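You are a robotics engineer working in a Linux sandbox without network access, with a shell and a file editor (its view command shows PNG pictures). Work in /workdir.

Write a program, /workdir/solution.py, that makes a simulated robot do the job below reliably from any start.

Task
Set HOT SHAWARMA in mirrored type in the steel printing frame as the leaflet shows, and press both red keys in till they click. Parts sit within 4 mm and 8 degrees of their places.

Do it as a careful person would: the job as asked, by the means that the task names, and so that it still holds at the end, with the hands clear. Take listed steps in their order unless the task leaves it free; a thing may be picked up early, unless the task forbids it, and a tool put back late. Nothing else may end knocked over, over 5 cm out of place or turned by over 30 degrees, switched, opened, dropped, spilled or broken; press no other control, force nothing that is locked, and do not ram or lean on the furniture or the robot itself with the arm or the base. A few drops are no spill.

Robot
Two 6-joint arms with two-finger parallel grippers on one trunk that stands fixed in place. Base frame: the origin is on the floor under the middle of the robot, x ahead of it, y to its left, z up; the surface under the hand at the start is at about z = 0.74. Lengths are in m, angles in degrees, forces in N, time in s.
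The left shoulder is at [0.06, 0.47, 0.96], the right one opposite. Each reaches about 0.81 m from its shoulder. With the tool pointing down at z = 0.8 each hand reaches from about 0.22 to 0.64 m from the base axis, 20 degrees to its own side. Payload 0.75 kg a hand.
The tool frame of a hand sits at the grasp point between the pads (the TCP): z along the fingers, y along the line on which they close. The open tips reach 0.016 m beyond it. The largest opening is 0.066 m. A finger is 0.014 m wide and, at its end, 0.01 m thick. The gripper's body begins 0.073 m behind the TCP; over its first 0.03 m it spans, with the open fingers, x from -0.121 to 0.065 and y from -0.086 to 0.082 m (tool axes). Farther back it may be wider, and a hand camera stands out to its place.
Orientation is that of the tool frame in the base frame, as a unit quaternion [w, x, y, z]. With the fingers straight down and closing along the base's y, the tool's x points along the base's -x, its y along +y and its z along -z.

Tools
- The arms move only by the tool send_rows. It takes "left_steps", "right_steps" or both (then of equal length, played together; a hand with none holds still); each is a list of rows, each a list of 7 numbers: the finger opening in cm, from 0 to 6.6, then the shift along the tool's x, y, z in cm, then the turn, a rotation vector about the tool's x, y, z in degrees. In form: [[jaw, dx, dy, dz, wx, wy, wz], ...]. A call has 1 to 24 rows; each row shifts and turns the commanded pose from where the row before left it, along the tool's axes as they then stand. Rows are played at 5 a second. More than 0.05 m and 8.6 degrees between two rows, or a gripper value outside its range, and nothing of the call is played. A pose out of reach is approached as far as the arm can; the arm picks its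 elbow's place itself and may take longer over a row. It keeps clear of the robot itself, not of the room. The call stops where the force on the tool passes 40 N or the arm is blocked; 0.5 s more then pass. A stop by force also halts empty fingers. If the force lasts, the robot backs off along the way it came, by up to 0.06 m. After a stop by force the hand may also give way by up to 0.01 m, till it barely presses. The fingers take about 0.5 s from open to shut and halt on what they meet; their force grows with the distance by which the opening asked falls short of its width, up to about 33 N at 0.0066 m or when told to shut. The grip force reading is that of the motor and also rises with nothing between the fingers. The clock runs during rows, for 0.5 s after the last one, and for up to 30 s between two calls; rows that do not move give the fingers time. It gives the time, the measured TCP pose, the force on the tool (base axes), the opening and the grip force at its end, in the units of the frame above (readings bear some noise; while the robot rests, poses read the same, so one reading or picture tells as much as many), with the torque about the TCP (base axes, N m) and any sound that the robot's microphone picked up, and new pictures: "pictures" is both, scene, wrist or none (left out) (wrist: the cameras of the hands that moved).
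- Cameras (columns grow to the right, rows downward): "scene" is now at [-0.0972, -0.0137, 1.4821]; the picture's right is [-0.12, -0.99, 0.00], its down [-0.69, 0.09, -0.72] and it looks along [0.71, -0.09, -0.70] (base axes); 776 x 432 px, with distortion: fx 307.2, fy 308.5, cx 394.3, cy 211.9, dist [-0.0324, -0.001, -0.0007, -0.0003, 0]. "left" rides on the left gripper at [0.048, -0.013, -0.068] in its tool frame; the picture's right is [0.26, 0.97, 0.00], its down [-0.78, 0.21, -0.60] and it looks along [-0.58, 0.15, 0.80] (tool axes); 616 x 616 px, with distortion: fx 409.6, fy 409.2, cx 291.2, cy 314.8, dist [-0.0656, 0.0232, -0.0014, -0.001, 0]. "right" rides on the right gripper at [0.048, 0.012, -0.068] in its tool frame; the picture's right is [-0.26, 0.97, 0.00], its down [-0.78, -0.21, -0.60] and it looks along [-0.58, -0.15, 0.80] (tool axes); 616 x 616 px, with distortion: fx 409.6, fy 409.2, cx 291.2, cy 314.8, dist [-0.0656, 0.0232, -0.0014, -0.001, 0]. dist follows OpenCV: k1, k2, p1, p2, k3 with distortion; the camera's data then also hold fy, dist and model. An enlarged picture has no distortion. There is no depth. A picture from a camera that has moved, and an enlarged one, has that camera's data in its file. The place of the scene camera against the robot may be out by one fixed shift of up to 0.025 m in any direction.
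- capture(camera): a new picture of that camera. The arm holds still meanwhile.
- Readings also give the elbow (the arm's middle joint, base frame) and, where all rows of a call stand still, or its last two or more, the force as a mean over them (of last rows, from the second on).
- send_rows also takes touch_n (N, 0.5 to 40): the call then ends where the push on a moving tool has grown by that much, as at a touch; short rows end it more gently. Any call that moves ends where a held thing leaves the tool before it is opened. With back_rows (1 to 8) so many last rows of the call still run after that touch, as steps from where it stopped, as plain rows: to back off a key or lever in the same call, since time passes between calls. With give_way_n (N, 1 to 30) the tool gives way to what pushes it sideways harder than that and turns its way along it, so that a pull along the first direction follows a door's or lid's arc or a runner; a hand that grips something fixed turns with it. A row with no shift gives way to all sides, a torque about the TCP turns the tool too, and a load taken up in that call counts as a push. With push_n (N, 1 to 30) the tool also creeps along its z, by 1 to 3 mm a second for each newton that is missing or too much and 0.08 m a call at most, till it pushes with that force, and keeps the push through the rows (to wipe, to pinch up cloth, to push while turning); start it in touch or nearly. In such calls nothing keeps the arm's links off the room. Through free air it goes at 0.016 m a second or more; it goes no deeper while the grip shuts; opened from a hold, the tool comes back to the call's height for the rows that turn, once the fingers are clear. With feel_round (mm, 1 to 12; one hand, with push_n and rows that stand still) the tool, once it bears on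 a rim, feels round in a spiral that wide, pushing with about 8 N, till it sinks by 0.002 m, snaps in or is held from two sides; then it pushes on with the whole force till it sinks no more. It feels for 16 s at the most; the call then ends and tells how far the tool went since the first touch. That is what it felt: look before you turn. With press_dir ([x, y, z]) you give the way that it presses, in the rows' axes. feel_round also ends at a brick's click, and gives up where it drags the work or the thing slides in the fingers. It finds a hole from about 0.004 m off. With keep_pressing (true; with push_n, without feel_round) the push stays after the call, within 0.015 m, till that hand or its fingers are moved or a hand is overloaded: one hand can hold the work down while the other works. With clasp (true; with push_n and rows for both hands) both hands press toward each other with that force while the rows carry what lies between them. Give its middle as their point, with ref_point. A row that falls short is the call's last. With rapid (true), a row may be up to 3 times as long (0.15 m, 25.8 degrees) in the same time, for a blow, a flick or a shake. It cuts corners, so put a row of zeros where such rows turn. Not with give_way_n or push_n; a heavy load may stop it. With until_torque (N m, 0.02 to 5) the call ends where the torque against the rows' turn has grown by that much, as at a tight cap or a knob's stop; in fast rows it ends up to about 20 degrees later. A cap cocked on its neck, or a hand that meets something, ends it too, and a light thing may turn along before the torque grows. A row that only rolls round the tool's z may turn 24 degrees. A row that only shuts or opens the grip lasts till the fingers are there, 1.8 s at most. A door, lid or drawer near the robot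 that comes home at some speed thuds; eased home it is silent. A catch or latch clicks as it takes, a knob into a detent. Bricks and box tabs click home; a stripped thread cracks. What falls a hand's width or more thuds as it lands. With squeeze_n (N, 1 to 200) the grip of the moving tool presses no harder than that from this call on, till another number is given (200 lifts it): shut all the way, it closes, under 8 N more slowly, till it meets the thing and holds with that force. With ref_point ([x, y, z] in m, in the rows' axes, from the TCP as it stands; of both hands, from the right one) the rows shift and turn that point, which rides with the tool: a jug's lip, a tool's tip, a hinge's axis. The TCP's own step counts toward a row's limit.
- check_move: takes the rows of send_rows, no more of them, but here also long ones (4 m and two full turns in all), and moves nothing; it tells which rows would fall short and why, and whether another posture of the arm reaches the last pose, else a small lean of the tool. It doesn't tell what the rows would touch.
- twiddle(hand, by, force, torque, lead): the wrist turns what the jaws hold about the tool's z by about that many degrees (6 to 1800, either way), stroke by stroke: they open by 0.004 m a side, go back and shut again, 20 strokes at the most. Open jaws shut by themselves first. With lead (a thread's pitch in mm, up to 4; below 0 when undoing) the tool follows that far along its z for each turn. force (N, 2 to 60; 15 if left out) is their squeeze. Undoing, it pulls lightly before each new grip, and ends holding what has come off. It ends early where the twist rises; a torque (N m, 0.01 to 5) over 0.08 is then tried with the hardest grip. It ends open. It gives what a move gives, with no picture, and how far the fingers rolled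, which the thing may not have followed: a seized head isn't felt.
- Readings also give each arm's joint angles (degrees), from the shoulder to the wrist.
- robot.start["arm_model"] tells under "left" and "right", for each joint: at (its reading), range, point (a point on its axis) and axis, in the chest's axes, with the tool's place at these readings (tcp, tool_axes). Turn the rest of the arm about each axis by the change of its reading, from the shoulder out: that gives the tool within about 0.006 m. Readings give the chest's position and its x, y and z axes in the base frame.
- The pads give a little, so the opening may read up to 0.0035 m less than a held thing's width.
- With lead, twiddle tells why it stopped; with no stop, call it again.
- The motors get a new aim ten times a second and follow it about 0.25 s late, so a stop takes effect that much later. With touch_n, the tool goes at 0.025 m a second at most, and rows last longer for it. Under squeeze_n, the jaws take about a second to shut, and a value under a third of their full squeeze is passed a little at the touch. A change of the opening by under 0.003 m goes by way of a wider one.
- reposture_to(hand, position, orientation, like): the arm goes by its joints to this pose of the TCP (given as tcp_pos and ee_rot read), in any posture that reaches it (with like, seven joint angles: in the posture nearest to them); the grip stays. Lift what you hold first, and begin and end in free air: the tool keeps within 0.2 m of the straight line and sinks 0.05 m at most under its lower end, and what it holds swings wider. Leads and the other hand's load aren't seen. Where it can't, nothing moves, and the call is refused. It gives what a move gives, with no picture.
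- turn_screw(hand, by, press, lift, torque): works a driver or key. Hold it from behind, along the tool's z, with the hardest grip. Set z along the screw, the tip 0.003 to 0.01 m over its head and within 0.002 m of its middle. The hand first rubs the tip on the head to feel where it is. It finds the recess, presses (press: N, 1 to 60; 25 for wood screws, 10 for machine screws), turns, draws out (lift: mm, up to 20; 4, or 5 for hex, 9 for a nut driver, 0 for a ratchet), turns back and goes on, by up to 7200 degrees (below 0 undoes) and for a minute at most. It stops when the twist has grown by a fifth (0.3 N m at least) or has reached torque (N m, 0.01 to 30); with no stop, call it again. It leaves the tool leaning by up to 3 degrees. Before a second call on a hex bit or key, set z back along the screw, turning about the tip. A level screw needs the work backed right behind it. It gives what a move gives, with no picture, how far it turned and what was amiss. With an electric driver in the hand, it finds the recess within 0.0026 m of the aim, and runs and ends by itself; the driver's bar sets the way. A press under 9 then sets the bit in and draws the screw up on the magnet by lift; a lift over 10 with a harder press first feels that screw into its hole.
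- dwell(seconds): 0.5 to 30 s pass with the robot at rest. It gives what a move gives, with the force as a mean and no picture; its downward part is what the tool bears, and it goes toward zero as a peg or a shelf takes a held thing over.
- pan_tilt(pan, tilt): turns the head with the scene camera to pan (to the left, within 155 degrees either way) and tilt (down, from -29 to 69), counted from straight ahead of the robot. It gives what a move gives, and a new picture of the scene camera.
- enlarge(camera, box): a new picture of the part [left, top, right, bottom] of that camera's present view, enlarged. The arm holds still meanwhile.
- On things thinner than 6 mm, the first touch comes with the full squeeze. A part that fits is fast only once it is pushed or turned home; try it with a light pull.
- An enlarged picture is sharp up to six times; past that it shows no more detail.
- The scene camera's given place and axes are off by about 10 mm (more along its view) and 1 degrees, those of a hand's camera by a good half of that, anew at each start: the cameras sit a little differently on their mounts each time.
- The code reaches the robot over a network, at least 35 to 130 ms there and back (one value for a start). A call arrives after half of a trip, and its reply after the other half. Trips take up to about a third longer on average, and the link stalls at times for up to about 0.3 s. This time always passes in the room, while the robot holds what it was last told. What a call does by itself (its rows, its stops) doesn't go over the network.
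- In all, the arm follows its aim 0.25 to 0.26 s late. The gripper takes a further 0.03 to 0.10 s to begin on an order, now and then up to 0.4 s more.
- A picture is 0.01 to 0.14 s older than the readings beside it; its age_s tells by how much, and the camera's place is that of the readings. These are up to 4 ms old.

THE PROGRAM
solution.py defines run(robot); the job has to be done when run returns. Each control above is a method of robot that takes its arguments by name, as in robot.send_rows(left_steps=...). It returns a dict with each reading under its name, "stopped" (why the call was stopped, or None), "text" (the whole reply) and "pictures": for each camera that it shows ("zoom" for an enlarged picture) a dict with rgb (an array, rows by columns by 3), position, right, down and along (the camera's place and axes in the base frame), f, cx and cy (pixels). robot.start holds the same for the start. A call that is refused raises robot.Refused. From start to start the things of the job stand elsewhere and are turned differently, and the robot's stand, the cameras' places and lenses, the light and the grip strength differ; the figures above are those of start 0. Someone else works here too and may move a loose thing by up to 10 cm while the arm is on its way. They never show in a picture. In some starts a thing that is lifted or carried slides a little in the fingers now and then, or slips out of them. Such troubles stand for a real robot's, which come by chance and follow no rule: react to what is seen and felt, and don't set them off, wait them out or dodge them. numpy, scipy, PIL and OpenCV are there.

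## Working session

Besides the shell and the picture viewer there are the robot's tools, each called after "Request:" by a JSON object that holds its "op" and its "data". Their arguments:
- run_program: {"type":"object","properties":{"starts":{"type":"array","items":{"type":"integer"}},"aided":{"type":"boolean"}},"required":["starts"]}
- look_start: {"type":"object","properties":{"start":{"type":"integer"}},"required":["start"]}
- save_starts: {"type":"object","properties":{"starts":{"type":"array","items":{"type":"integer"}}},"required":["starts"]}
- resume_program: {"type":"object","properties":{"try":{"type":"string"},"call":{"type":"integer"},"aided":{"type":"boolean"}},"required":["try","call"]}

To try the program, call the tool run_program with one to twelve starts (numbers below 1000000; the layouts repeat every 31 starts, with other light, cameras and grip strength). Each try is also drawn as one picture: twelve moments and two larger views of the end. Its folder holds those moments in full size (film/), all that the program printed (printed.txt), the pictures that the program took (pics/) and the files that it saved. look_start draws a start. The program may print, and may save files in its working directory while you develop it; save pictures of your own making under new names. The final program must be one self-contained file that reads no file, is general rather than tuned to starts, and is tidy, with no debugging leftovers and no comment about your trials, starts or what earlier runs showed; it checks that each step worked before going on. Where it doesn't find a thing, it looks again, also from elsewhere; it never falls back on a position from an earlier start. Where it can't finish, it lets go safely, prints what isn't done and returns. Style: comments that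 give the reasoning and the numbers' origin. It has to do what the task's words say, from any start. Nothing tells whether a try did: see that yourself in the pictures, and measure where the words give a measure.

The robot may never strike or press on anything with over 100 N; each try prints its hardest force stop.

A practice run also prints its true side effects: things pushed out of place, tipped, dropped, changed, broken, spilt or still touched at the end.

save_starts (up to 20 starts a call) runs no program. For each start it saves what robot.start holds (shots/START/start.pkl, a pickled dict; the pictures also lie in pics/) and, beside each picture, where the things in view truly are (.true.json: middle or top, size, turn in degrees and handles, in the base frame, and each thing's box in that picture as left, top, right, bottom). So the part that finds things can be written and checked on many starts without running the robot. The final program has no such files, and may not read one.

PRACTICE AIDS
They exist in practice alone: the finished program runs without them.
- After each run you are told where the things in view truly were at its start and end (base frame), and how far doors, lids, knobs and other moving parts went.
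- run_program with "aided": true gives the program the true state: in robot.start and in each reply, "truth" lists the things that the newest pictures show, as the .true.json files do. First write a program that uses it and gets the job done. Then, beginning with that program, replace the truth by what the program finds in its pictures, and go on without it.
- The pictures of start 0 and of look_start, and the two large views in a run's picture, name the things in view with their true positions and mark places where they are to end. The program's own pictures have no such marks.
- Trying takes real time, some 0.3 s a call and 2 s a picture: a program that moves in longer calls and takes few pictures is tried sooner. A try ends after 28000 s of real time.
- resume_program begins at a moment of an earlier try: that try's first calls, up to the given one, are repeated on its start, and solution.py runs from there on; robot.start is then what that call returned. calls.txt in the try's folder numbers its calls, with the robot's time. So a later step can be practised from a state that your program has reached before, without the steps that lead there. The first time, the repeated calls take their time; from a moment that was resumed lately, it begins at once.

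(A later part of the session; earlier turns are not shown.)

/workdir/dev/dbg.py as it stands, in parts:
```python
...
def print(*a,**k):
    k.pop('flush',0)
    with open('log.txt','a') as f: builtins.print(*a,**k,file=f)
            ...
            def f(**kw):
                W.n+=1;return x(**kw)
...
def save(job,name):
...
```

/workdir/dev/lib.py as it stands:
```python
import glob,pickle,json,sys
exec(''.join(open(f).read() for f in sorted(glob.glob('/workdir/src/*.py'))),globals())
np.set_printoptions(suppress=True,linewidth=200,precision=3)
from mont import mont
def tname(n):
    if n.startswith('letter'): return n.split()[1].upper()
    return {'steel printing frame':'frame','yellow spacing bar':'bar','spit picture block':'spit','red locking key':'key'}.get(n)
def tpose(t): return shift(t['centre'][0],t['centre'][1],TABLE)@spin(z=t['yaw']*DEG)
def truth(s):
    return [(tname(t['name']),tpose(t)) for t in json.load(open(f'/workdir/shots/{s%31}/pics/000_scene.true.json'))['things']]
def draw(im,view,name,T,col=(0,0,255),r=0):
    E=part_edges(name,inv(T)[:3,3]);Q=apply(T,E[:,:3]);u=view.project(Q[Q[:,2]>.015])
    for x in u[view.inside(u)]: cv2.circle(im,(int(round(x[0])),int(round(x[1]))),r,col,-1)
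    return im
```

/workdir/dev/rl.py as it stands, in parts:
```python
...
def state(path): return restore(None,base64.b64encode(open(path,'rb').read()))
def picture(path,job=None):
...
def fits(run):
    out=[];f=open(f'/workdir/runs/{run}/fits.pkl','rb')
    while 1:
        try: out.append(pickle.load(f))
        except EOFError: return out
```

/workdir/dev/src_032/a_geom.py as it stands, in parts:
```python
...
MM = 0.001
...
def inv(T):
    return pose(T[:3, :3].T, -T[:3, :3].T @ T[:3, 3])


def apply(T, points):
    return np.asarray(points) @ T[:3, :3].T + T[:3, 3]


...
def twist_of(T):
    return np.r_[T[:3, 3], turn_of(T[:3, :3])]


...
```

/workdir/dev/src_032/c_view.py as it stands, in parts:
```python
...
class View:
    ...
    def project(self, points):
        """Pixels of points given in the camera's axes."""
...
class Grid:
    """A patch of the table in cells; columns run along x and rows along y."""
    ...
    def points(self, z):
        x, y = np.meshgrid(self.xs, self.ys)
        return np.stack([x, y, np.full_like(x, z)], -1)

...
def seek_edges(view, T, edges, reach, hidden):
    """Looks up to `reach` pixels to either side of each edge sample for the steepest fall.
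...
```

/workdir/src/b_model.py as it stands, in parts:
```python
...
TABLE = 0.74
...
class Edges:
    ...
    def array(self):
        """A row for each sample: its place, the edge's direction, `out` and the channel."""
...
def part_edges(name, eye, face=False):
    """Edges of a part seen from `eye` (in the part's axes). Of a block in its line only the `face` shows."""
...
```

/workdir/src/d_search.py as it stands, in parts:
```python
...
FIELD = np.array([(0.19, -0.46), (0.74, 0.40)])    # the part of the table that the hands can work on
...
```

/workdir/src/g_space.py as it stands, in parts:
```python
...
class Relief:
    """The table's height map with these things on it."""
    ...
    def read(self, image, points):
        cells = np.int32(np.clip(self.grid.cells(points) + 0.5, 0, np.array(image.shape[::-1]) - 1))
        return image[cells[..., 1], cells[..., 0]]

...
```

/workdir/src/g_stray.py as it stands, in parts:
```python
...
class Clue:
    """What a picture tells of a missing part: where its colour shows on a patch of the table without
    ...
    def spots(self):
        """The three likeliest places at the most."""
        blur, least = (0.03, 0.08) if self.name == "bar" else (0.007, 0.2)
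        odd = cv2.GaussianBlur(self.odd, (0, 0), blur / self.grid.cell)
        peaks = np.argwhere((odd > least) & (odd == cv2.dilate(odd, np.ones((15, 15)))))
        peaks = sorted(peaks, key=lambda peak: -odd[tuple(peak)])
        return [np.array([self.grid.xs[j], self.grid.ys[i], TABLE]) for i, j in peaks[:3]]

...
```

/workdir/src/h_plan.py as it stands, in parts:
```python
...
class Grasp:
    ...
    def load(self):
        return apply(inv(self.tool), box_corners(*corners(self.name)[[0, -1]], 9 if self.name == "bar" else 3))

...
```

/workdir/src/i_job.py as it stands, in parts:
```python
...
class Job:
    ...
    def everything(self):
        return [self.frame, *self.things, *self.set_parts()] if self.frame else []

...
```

View /tmp/a.png

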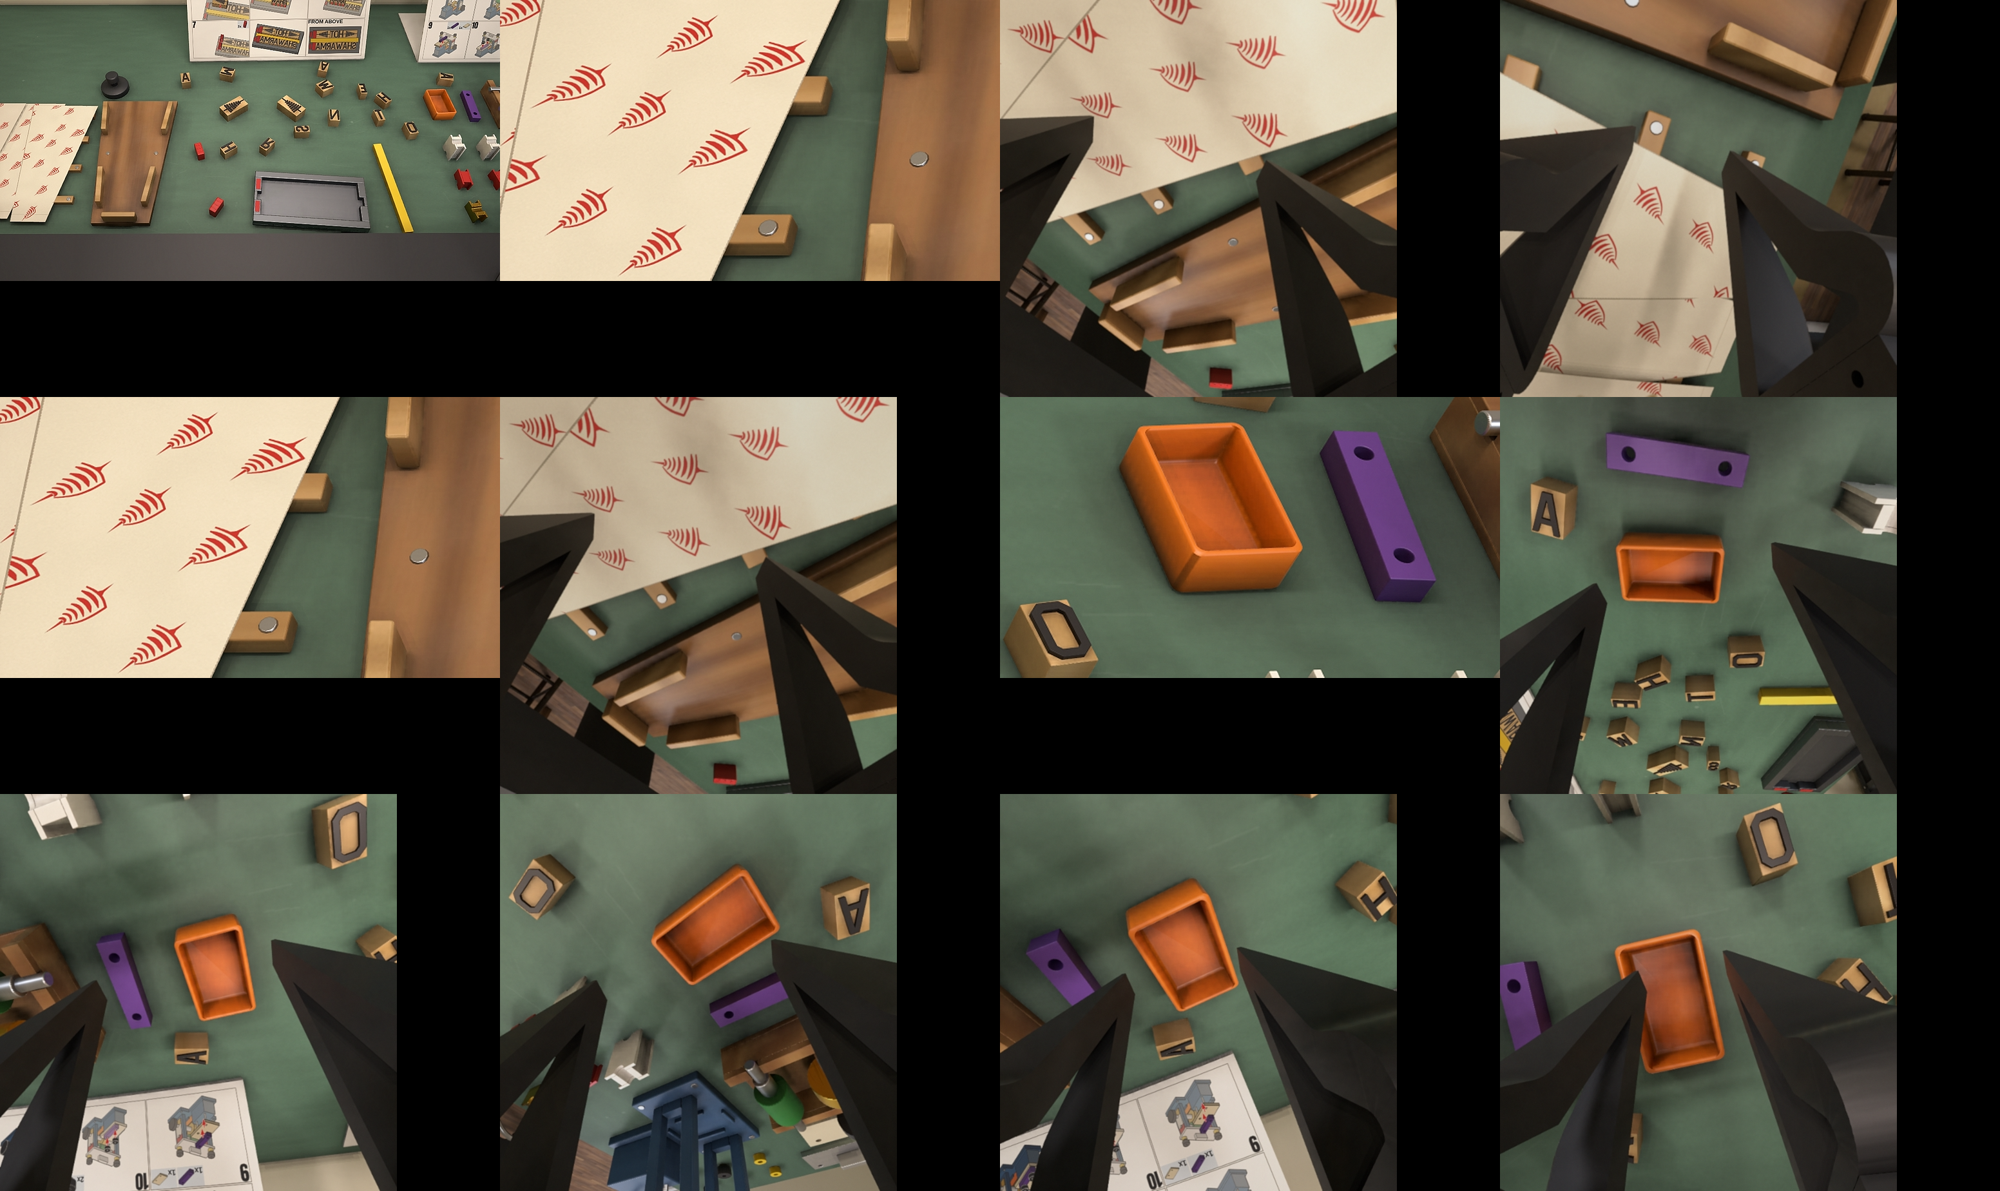

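```bash
cd /workdir; export PYTHONPATH=dev:$PYTHONPATH; cat >> dev/rl.py <<'EOF'
def logged(run):
    """Yields (tag,name,T,T0,share,view) for the logged fits of a run, with the original pictures."""
    J=[(f,json.load(open(f))) for f in sorted(glob.glob(f'/workdir/runs/{run}/pics/*.json')) if 'true' not in f]
    cache={}
    for tag,name,T,T0,share,vT,given,hid,n in fits(run):
        yield tag,name,T,T0,share,n,(lambda vT=vT,given=given,hid=hid,n=n:_view(run,J,vT,given,hid,n))
def _view(run,J,vT,given,hid,n):
    c=[f for f,d in J if np.abs(np.array(d['position'])-given[:3,3]).max()<1e-6 and np.abs(np.array(d['along'])-given[:3,2]).max()<1e-3]
    if len(c)>1:
        ref=cv2.imread(f'/workdir/runs/{run}/v{n:03d}.jpg').astype(int)
        c=[min(c,key=lambda f:(lambda im:np.abs(im-ref).mean() if im.shape==ref.shape else 999)(cv2.imread(f[:-4]+'png')))]
    v=picture(c[0][:-4]+'png');v.T=vT;v.hidden=np.unpackbits(hid)[:v.hidden.size].reshape(v.hidden.shape);v.file=c[0]
    return v
EOF
cat > /tmp/t.py <<'EOF'
from rl import *
def parts(v,name,T):
    seen=inv(v.T)@T;E=part_edges(name,inv(seen)[:3,3]);out=[]
    for sel in (E[:,0]<-.0955,E[:,0]>.0955,abs(E[:,0])<.0955):
        if not sel.any(): out.append('  -  ');continue
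        p,nrm,found,sharp=seek_edges(v,seen,E[sel],3,v.hidden)
        if not len(p): out.append('  -  ');continue
        s=apply(seen,p);miss=((found-v.project(s))*nrm).sum(1);noise=np.hypot(.4,.15*MM*v.f[0]/s[:,2])
        out.append('%2d/%2d'%((sharp&(abs(miss)<1.8*noise)).sum(),len(p)))
    return out
for run in sorted(os.path.basename(d) for d in glob.glob('/workdir/runs/032*')+glob.glob('/workdir/runs/026*')):
    for tag,name,T,T0,share,n,get in logged(run):
        if name=='bar':
            v=get();print(run,tag,n,'%.2f'%share,*parts(v,name,T),(twist_of(inv(T0)@T)/U).round(1),os.path.basename(v.file))
EOF
python3 /tmp/t.py
```

```text
026_start45 pick 3 0.79   -   21/28 62/75 [ 0.8 -1.  -0.6 -0.1  0.1 -0. ] 074_right.json
026_start45 held 4 1.00   -     -   28/28 [ 0.1 -0.1  0.1 -0.1 -0.3  0.1] 081_right.json
026_start45 held 5 1.00   -     -   29/29 [ 0.8 -0.1  0.4 -0.  -2.6 -0.3] 096_right.json
026_start45 placed 6 0.91   -   10/10 52/56 [ 1.9 -0.8 -1.1 -1.3 -0.2  0. ] 112_right.json
026_start46 pick 3 1.00   -   14/14 76/76 [-2.1  0.6  0.4 -0.  -0.   0.3] 074_right.json
026_start46 held 4 0.94   -   28/28 57/57 [ 0.1  0.   0.6  0.2 -0.5 -0.1] 081_right.json
026_start46 placed 5 1.00   -   17/28 77/77 [-1.4  0.1 -0.5 -0.2 -1.3  0.1] 096_right.json
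026_start62 pick 3 1.00   -   28/28 79/79 [ 0.  -0.5  0.4  0.  -0.   0.2] 073_right.json
026_start62 held 4 0.98   -    1/ 6 44/44 [ 0.4 -0.2  0.2 -0.3 -0.3 -0.2] 083_right.json
026_start62 placed 5 0.96   -   28/28 72/72 [-0.1  0.   0.2  0.4 -0.5  0. ] 096_right.json
026_start63 pick 3 1.00   -   14/14 70/70 [ 1.6  2.2 -0.4  0.1 -0.  -0. ] 073_right.json
026_start63 pick 7 0.66   -   12/14 36/57 [ 2.3  4.8  0.3  0.  -0.1  0.1] 095_right.json
026_start63 pick 11 0.51 11/28   -   37/73 [-1.7  2.8  0.3  0.1  0.1  0.1] 117_right.json
026_start63 pick 15 0.97   -   27/28 87/87 [-0.3  0.7  0.2 -2.8 -0.3 -0.9] 142_right.json
026_start63 held 16 1.00   -     -   23/23 [-0.8  2.   0.1  0.  -0.1  3.2] 151_right.json
026_start63 pick 20 0.97 22/28   -   57/57 [ 0.9 -0.9 -1.6  1.   0.6 -0.5] 182_right.json
026_start63 held 21 1.00   -     -   23/23 [ 0.1  0.6 -0.   0.1 -0.2  0.3] 189_right.json
026_start63 pick 25 0.76 28/28   -   71/73 [ 0.5  0.5  0.1  0.7 -0.3 -0.1] 217_right.json
026_start63 held 26 1.00   -     -   21/21 [ 0.1  0.8 -0.1 -0.   0.1 -0.6] 225_right.json
026_start63 pick 30 0.52   -    0/14 36/65 [-0.   1.  -0.   0.   0.  -0.1] 245_right.json
026_start63 pick 34 0.88 22/28   -   70/71 [-0.8 -1.2  0.5 -1.2 -0.1  0.4] 268_right.json
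026_start63 held 35 0.91   -     -   20/22 [-0.5  1.3  0.1  0.3  0.5 -3.2] 275_right.json
026_start63 pick 39 0.00  0/28   -    0/73 [-0. -0.  0.  0. -0.  0.] 303_right.json
026_start63 pick 44 0.52   -   25/28 38/77 [ 2.6  0.2  0.4  0.  -0.1  0.5] 332_right.json
026_start63 pick 49 0.51 11/28   -   37/73 [-2.3  1.3  0.3  0.   0.1  0.5] 357_right.json
026_start63 pick 53 0.96   -   17/28 87/87 [-0.7 -0.2  1.4  3.6  0.9 -0.3] 381_right.json
026_start63 held 54 1.00   -     -   22/22 [-0.3 -1.2 -0.3 -0.   0.4 -1. ] 387_right.json
026_start63 pick 58 0.73   -    4/14 36/48 [ 0.3 -1.3 -0.2  0.7 -1.8 -0.5] 414_right.json
026_start63 pick 63 0.54 26/28   -   35/71 [-1.5  1.8  0.2 -0.   0.1 -0.3] 442_right.json
026_start63 pick 67 0.48   -   13/28 39/83 [-0.1  0.   0.6  1.6  0.6 -0.5] 464_right.json
026_start63 held 68 0.91   -     -   23/23 [-0.1  2.2  0.3  0.1 -0.1 -0.5] 470_right.json
026_start63 pick 72 0.99 28/28   -   73/73 [ 0.2  0.5 -0.4 -0.7 -0.5 -0.7] 497_right.json
026_start63 held 73 1.00   -     -   21/21 [ 0.1  0.6 -0.2 -0.2  0.4 -0.7] 503_right.json
026_start63 pick 78 0.51   -   12/28 37/73 [ 1.5 -0.3  0.2 -0.  -0.1 -0.1] 534_right.json
026_start63 pick 82 1.00   -   28/28 88/88 [ 0.8 -0.8 -1.1 -3.3 -0.5 -0.9] 555_right.json
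026_start63 held 83 0.96   -     -   23/23 [-0.4  2.  -0.2 -0.4  0.1  1.5] 563_right.json
026_start63 pick 87 0.92   -   18/28 72/72 [-0.5 -0.4  1.1  1.   0.7  0.2] 590_right.json
026_start64 pick 3 0.98   -    7/ 7 56/59 [ 0.   0.1 -2.1 -0.1  0.1  0.2] 072_right.json
026_start64 held 4 1.00   -     -   19/19 [-0.1 -0.2  2.1 -0.1  0.4  0. ] 080_right.json
026_start64 placed 5 0.90   -     -   30/39 [-1.3  0.1 -0.3 -0.2  0.1 -0.1] 093_right.json
026_start65 pick 3 1.00   -   28/28 66/66 [-2.8  0.3  0.1  0.1  0.1  0.2] 074_right.json
026_start65 pick 7 1.00   -   28/28 75/75 [-1.   0.  -1.5 -0.1  0.1  0.3] 096_right.json
026_start65 held 8 1.00   -     -   41/41 [ 0.1 -0.2 -0.6 -0.2 -0.3 -0.2] 103_right.json
026_start65 placed 9 0.98   -   28/28 75/75 [-1.1  0.3 -0.5  0.4 -1.   0.2] 117_right.json
026_start66 pick 3 0.99   -   28/28 77/77 [-1.2  0.4  1.1  0.1 -0.1  0.1] 074_right.json
026_start66 held 4 0.98   -    8/ 8 44/45 [ 0.6 -0.2 -1.3 -0.4 -0.2 -0.2] 084_right.json
026_start66 placed 5 0.95   -   28/28 77/77 [-1.6  0.3  0.8  1.  -0.8 -0. ] 097_right.json
026_start67 pick 3 0.99   -   21/28 65/70 [ 0.  -1.5 -0.  -0.   0.1  0.1] 073_right.json
026_start67 held 4 1.00   -     -   21/21 [-0.1 -0.1  0.9 -0.1  0.3  0. ] 080_right.json
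026_start67 held 5 1.00   -     -   16/21 [-0.2 -0.  -0.3 -0.   0.7 -0.1] 091_right.json
026_start67 held 6 1.00   -     -   21/21 [ 0.7  0.   1.4  0.1 -2.2 -0.2] 108_right.json
026_start67 placed 7 0.93   -   14/14 67/67 [-0.3 -0.3  0.3 -0.  -0.4  0. ] 122_right.json
032_start100 pick 3 1.00   -   14/14 73/73 [-2.7  0.2 -0.1 -0.   0.1  0.3] 073_right.json
032_start100 held 4 1.00   -   14/14 62/62 [-1.1  0.  -0.5  0.1 -0.6 -0.2] 082_right.json
032_start100 placed 5 1.00   -   14/14 75/75 [-2.5  0.4  0.5  0.1 -0.9 -0. ] 097_right.json
032_start101 pick 3 1.00   -   28/28 79/79 [-0.8  0.  -0.2  0.   0.1  0.2] 073_right.json
032_start101 held 4 1.00   -   12/12 45/45 [ 0.   0.   0.6  0.2 -0.  -0.2] 082_right.json
032_start101 placed 5 1.00   -   28/28 79/79 [-0.9  0.2  0.  -0.3 -0.4  0.1] 098_right.json
032_start102 pick 3 1.00   -   14/14 71/71 [-1.1  0.3  0.5 -0.  -0.   0.1] 074_right.json
032_start102 held 4 1.00   -   14/14 61/61 [-0.9 -0.1 -1.7 -0.1 -0.8 -0. ] 081_right.json
032_start102 held 5 1.00   -   14/14 60/60 [ 0.6  0.   0.3  0.2 -3.6 -0.3] 095_right.json
032_start102 held 6 1.00   -   14/14 62/62 [ 0.8  0.   0.2  0.1 -3.1 -0.2] 111_right.json
032_start102 placed 7 0.99   -   14/14 71/73 [-1.2  0.1 -0.2 -0.1 -1.   0.2] 128_right.json
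032_start103 pick 3 1.00   -   28/28 77/77 [ 3.   1.8 -1.2 -0.1  0.   0. ] 073_right.json
032_start103 held 4 0.97   -     -   35/36 [-0.1 -0.1  2.1  0.   0.4  0.2] 080_right.json
032_start103 placed 5 0.99   -   27/28 71/71 [ 1.3 -0.2 -0.6  0.   0.  -0.1] 094_right.json
032_start104 pick 3 1.00   -   28/28 73/73 [ 0.8  0.4 -1.8 -0.2  0.1  0.4] 073_right.json
032_start104 held 4 1.00   -     -   28/28 [ 0.2 -0.1  1.7 -0.  -0.5  0.1] 080_right.json
032_start104 placed 5 0.93   -   28/28 67/74 [ 0.9  0.4 -0.1 -0.5  0.4 -0.2] 094_right.json
032_start105 pick 3 1.00   -   28/28 84/84 [ 2.  -1.8 -1.3 -0.2  0.  -0.1] 072_right.json
032_start105 held 4 1.00   -   28/28 62/62 [-1.7  0.   2.   0.2  0.1 -0.3] 080_right.json
032_start105 placed 5 0.96   -   28/28 73/80 [-0.1  0.3 -0.3  0.1  0.  -0.1] 096_right.json
032_start98 pick 3 1.00   -   28/28 76/76 [ 1.2 -0.6  0.  -0.   0.   0.2] 074_right.json
032_start98 held 4 0.93   -   12/12 42/46 [-0.  -0.1  1.9  0.   0.3 -0.3] 081_right.json
032_start98 held 5 0.98   -   12/12 44/45 [ 0.1  0.   0.2  0.1 -0.2  0.1] 093_right.json
032_start98 placed 6 0.95   -   23/28 76/76 [ 1.6 -0.1 -0.1 -0.2 -0.3 -0.1] 108_right.json
032_start99 pick 3 1.00   -   28/28 75/75 [-0.6  0.5 -0.4 -0.   0.1 -0.2] 072_right.json
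032_start99 held 4 1.00   -     -   24/24 [ 0.1 -0.2  1.  -0.1 -0.2 -0.3] 078_right.json
032_start99 placed 5 1.00   -    2/ 2 52/52 [-0.9 -0.2  0.2  0.1 -0.3 -0. ] 093_right.json
```

```bash
cd /workdir; export PYTHONPATH=dev:$PYTHONPATH; cat > /tmp/t.py <<'EOF'
from rl import *
ims=[]
for run in ['032_start%d'%s for s in range(98,106)]:
    job=state(f'/workdir/runs/{run}/cal.st')
    Z=sorted(glob.glob(f'/workdir/runs/{run}/pics/*zoom.png'))
    v=picture(Z[6],job)
    clutter=Relief(job.space,[]);g=Grid(*FIELD,3*MM)
    c=Clue('A',v,g,job.everything(),clutter)
    print(run,os.path.basename(Z[6]),[s[:2].round(3) for s in c.spots()],[s[:2].round(3) for s in Clue('key',v,g,job.everything(),clutter).spots()])
    plan=np.dstack([v.plan(v.rgb[...,k],g,TABLE+.015) for k in range(3)]).astype(np.uint8)
    top=clutter.read(clutter.top,g.points(0))-TABLE
    b=np.dstack([c.odd*255,top/.048*255,top*0]).clip(0,255).astype(np.uint8)
    ims.append(np.vstack([plan,b]))
im=np.hstack(ims);Image.fromarray(im).resize((im.shape[1]*4//3,im.shape[0]*4//3)).save('/tmp/a.png')
EOF
python3 /tmp/t.py
```

```text
032_start98 065_zoom.png [array([ 0.39, -0.19]), array([ 0.48, -0.14]), array([ 0.48, -0.01])] []
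032_start99 064_zoom.png [array([ 0.49, -0.11]), array([0.62, 0.18]), array([ 0.62, -0.08])] []
032_start100 064_zoom.png [array([0.59, 0.02]), array([ 0.48, -0.12]), array([ 0.53, -0.24])] []
032_start101 065_zoom.png [array([ 0.42, -0.29]), array([0.56, 0.11]), array([0.35, 0.21])] []
032_start102 065_zoom.png [array([ 0.56, -0.19]), array([0.59, 0.06]), array([ 0.48, -0.06])] []
032_start103 065_zoom.png [array([ 0.67, -0.15]), array([0.59, 0.12]), array([ 0.39, -0.22])] []
032_start104 065_zoom.png [array([ 0.53, -0.24]), array([ 0.49, -0.11]), array([ 0.48, -0.  ])] []
032_start105 064_zoom.png [array([ 0.55, -0.21]), array([ 0.64, -0.18]), array([0.58, 0.08])] []
```

View /tmp/a.png

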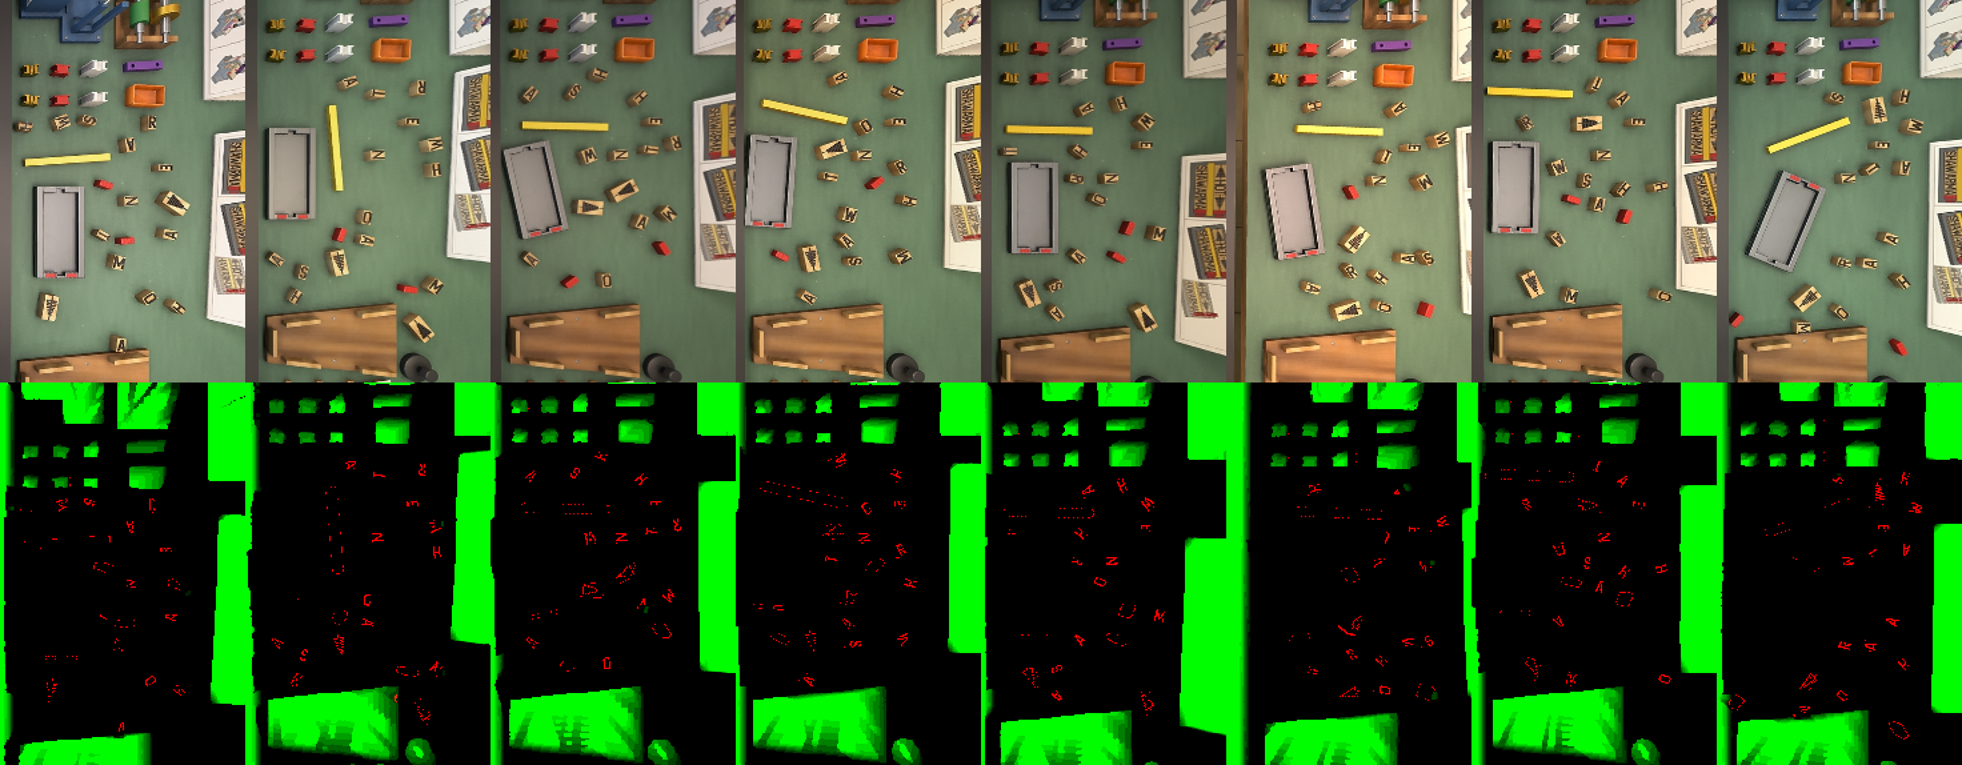

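```bash
cd /workdir; export PYTHONPATH=dev:$PYTHONPATH; cat > /tmp/t.py <<'EOF'
from rl import *
ims=[]
for f in '064_zoom 068_zoom 072_zoom 074_left 081_left 109_zoom 111_right 114_right'.split():
    v=picture(f'/workdir/runs/033_start17/pics/{f}.png')
    c=np.zeros_like(v.rgb)
    for m,col in ((v.table,(0,120,0)),(v.wood,(200,150,80)),(v.red,(255,0,0)),(v.yellow,(255,255,0)),(v.glare,(255,255,255))): c[m]=col
    print(f,v.balance-v.balance[1],v.balance[1],v.table.mean())
    ims.append(np.vstack([cv2.resize(x,(int(x.shape[1]*260/x.shape[0]),260)) for x in (v.rgb,c)]))
Image.fromarray(np.vstack([np.hstack(ims[:4])[:,:1450],np.pad(np.hstack(ims[4:]),((0,0),(0,400),(0,0)))[:,:1450]])).save('/tmp/a.png')
EOF
python3 /tmp/t.py
```

```text
064_zoom [-0.17  0.   -0.2 ] 4.7855926 0.4711292915917904
068_zoom [-0.17  0.   -0.2 ] 4.846681 0.629442329518585
072_zoom [-0.13  0.   -0.19] 4.68729 0.17068239856237585
074_left [-0.12  0.   -0.18] 4.657112 0.14869971749030192
081_left [-0.09  0.   -0.17] 4.724184 0.19070458762017203
109_zoom [-0.16  0.   -0.2 ] 4.806192 0.6530726851413979
111_right [-0.18  0.   -0.2 ] 4.7964826 0.5366419294990723
114_right [-0.15  0.   -0.18] 4.7425284 0.4975991946365323
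```

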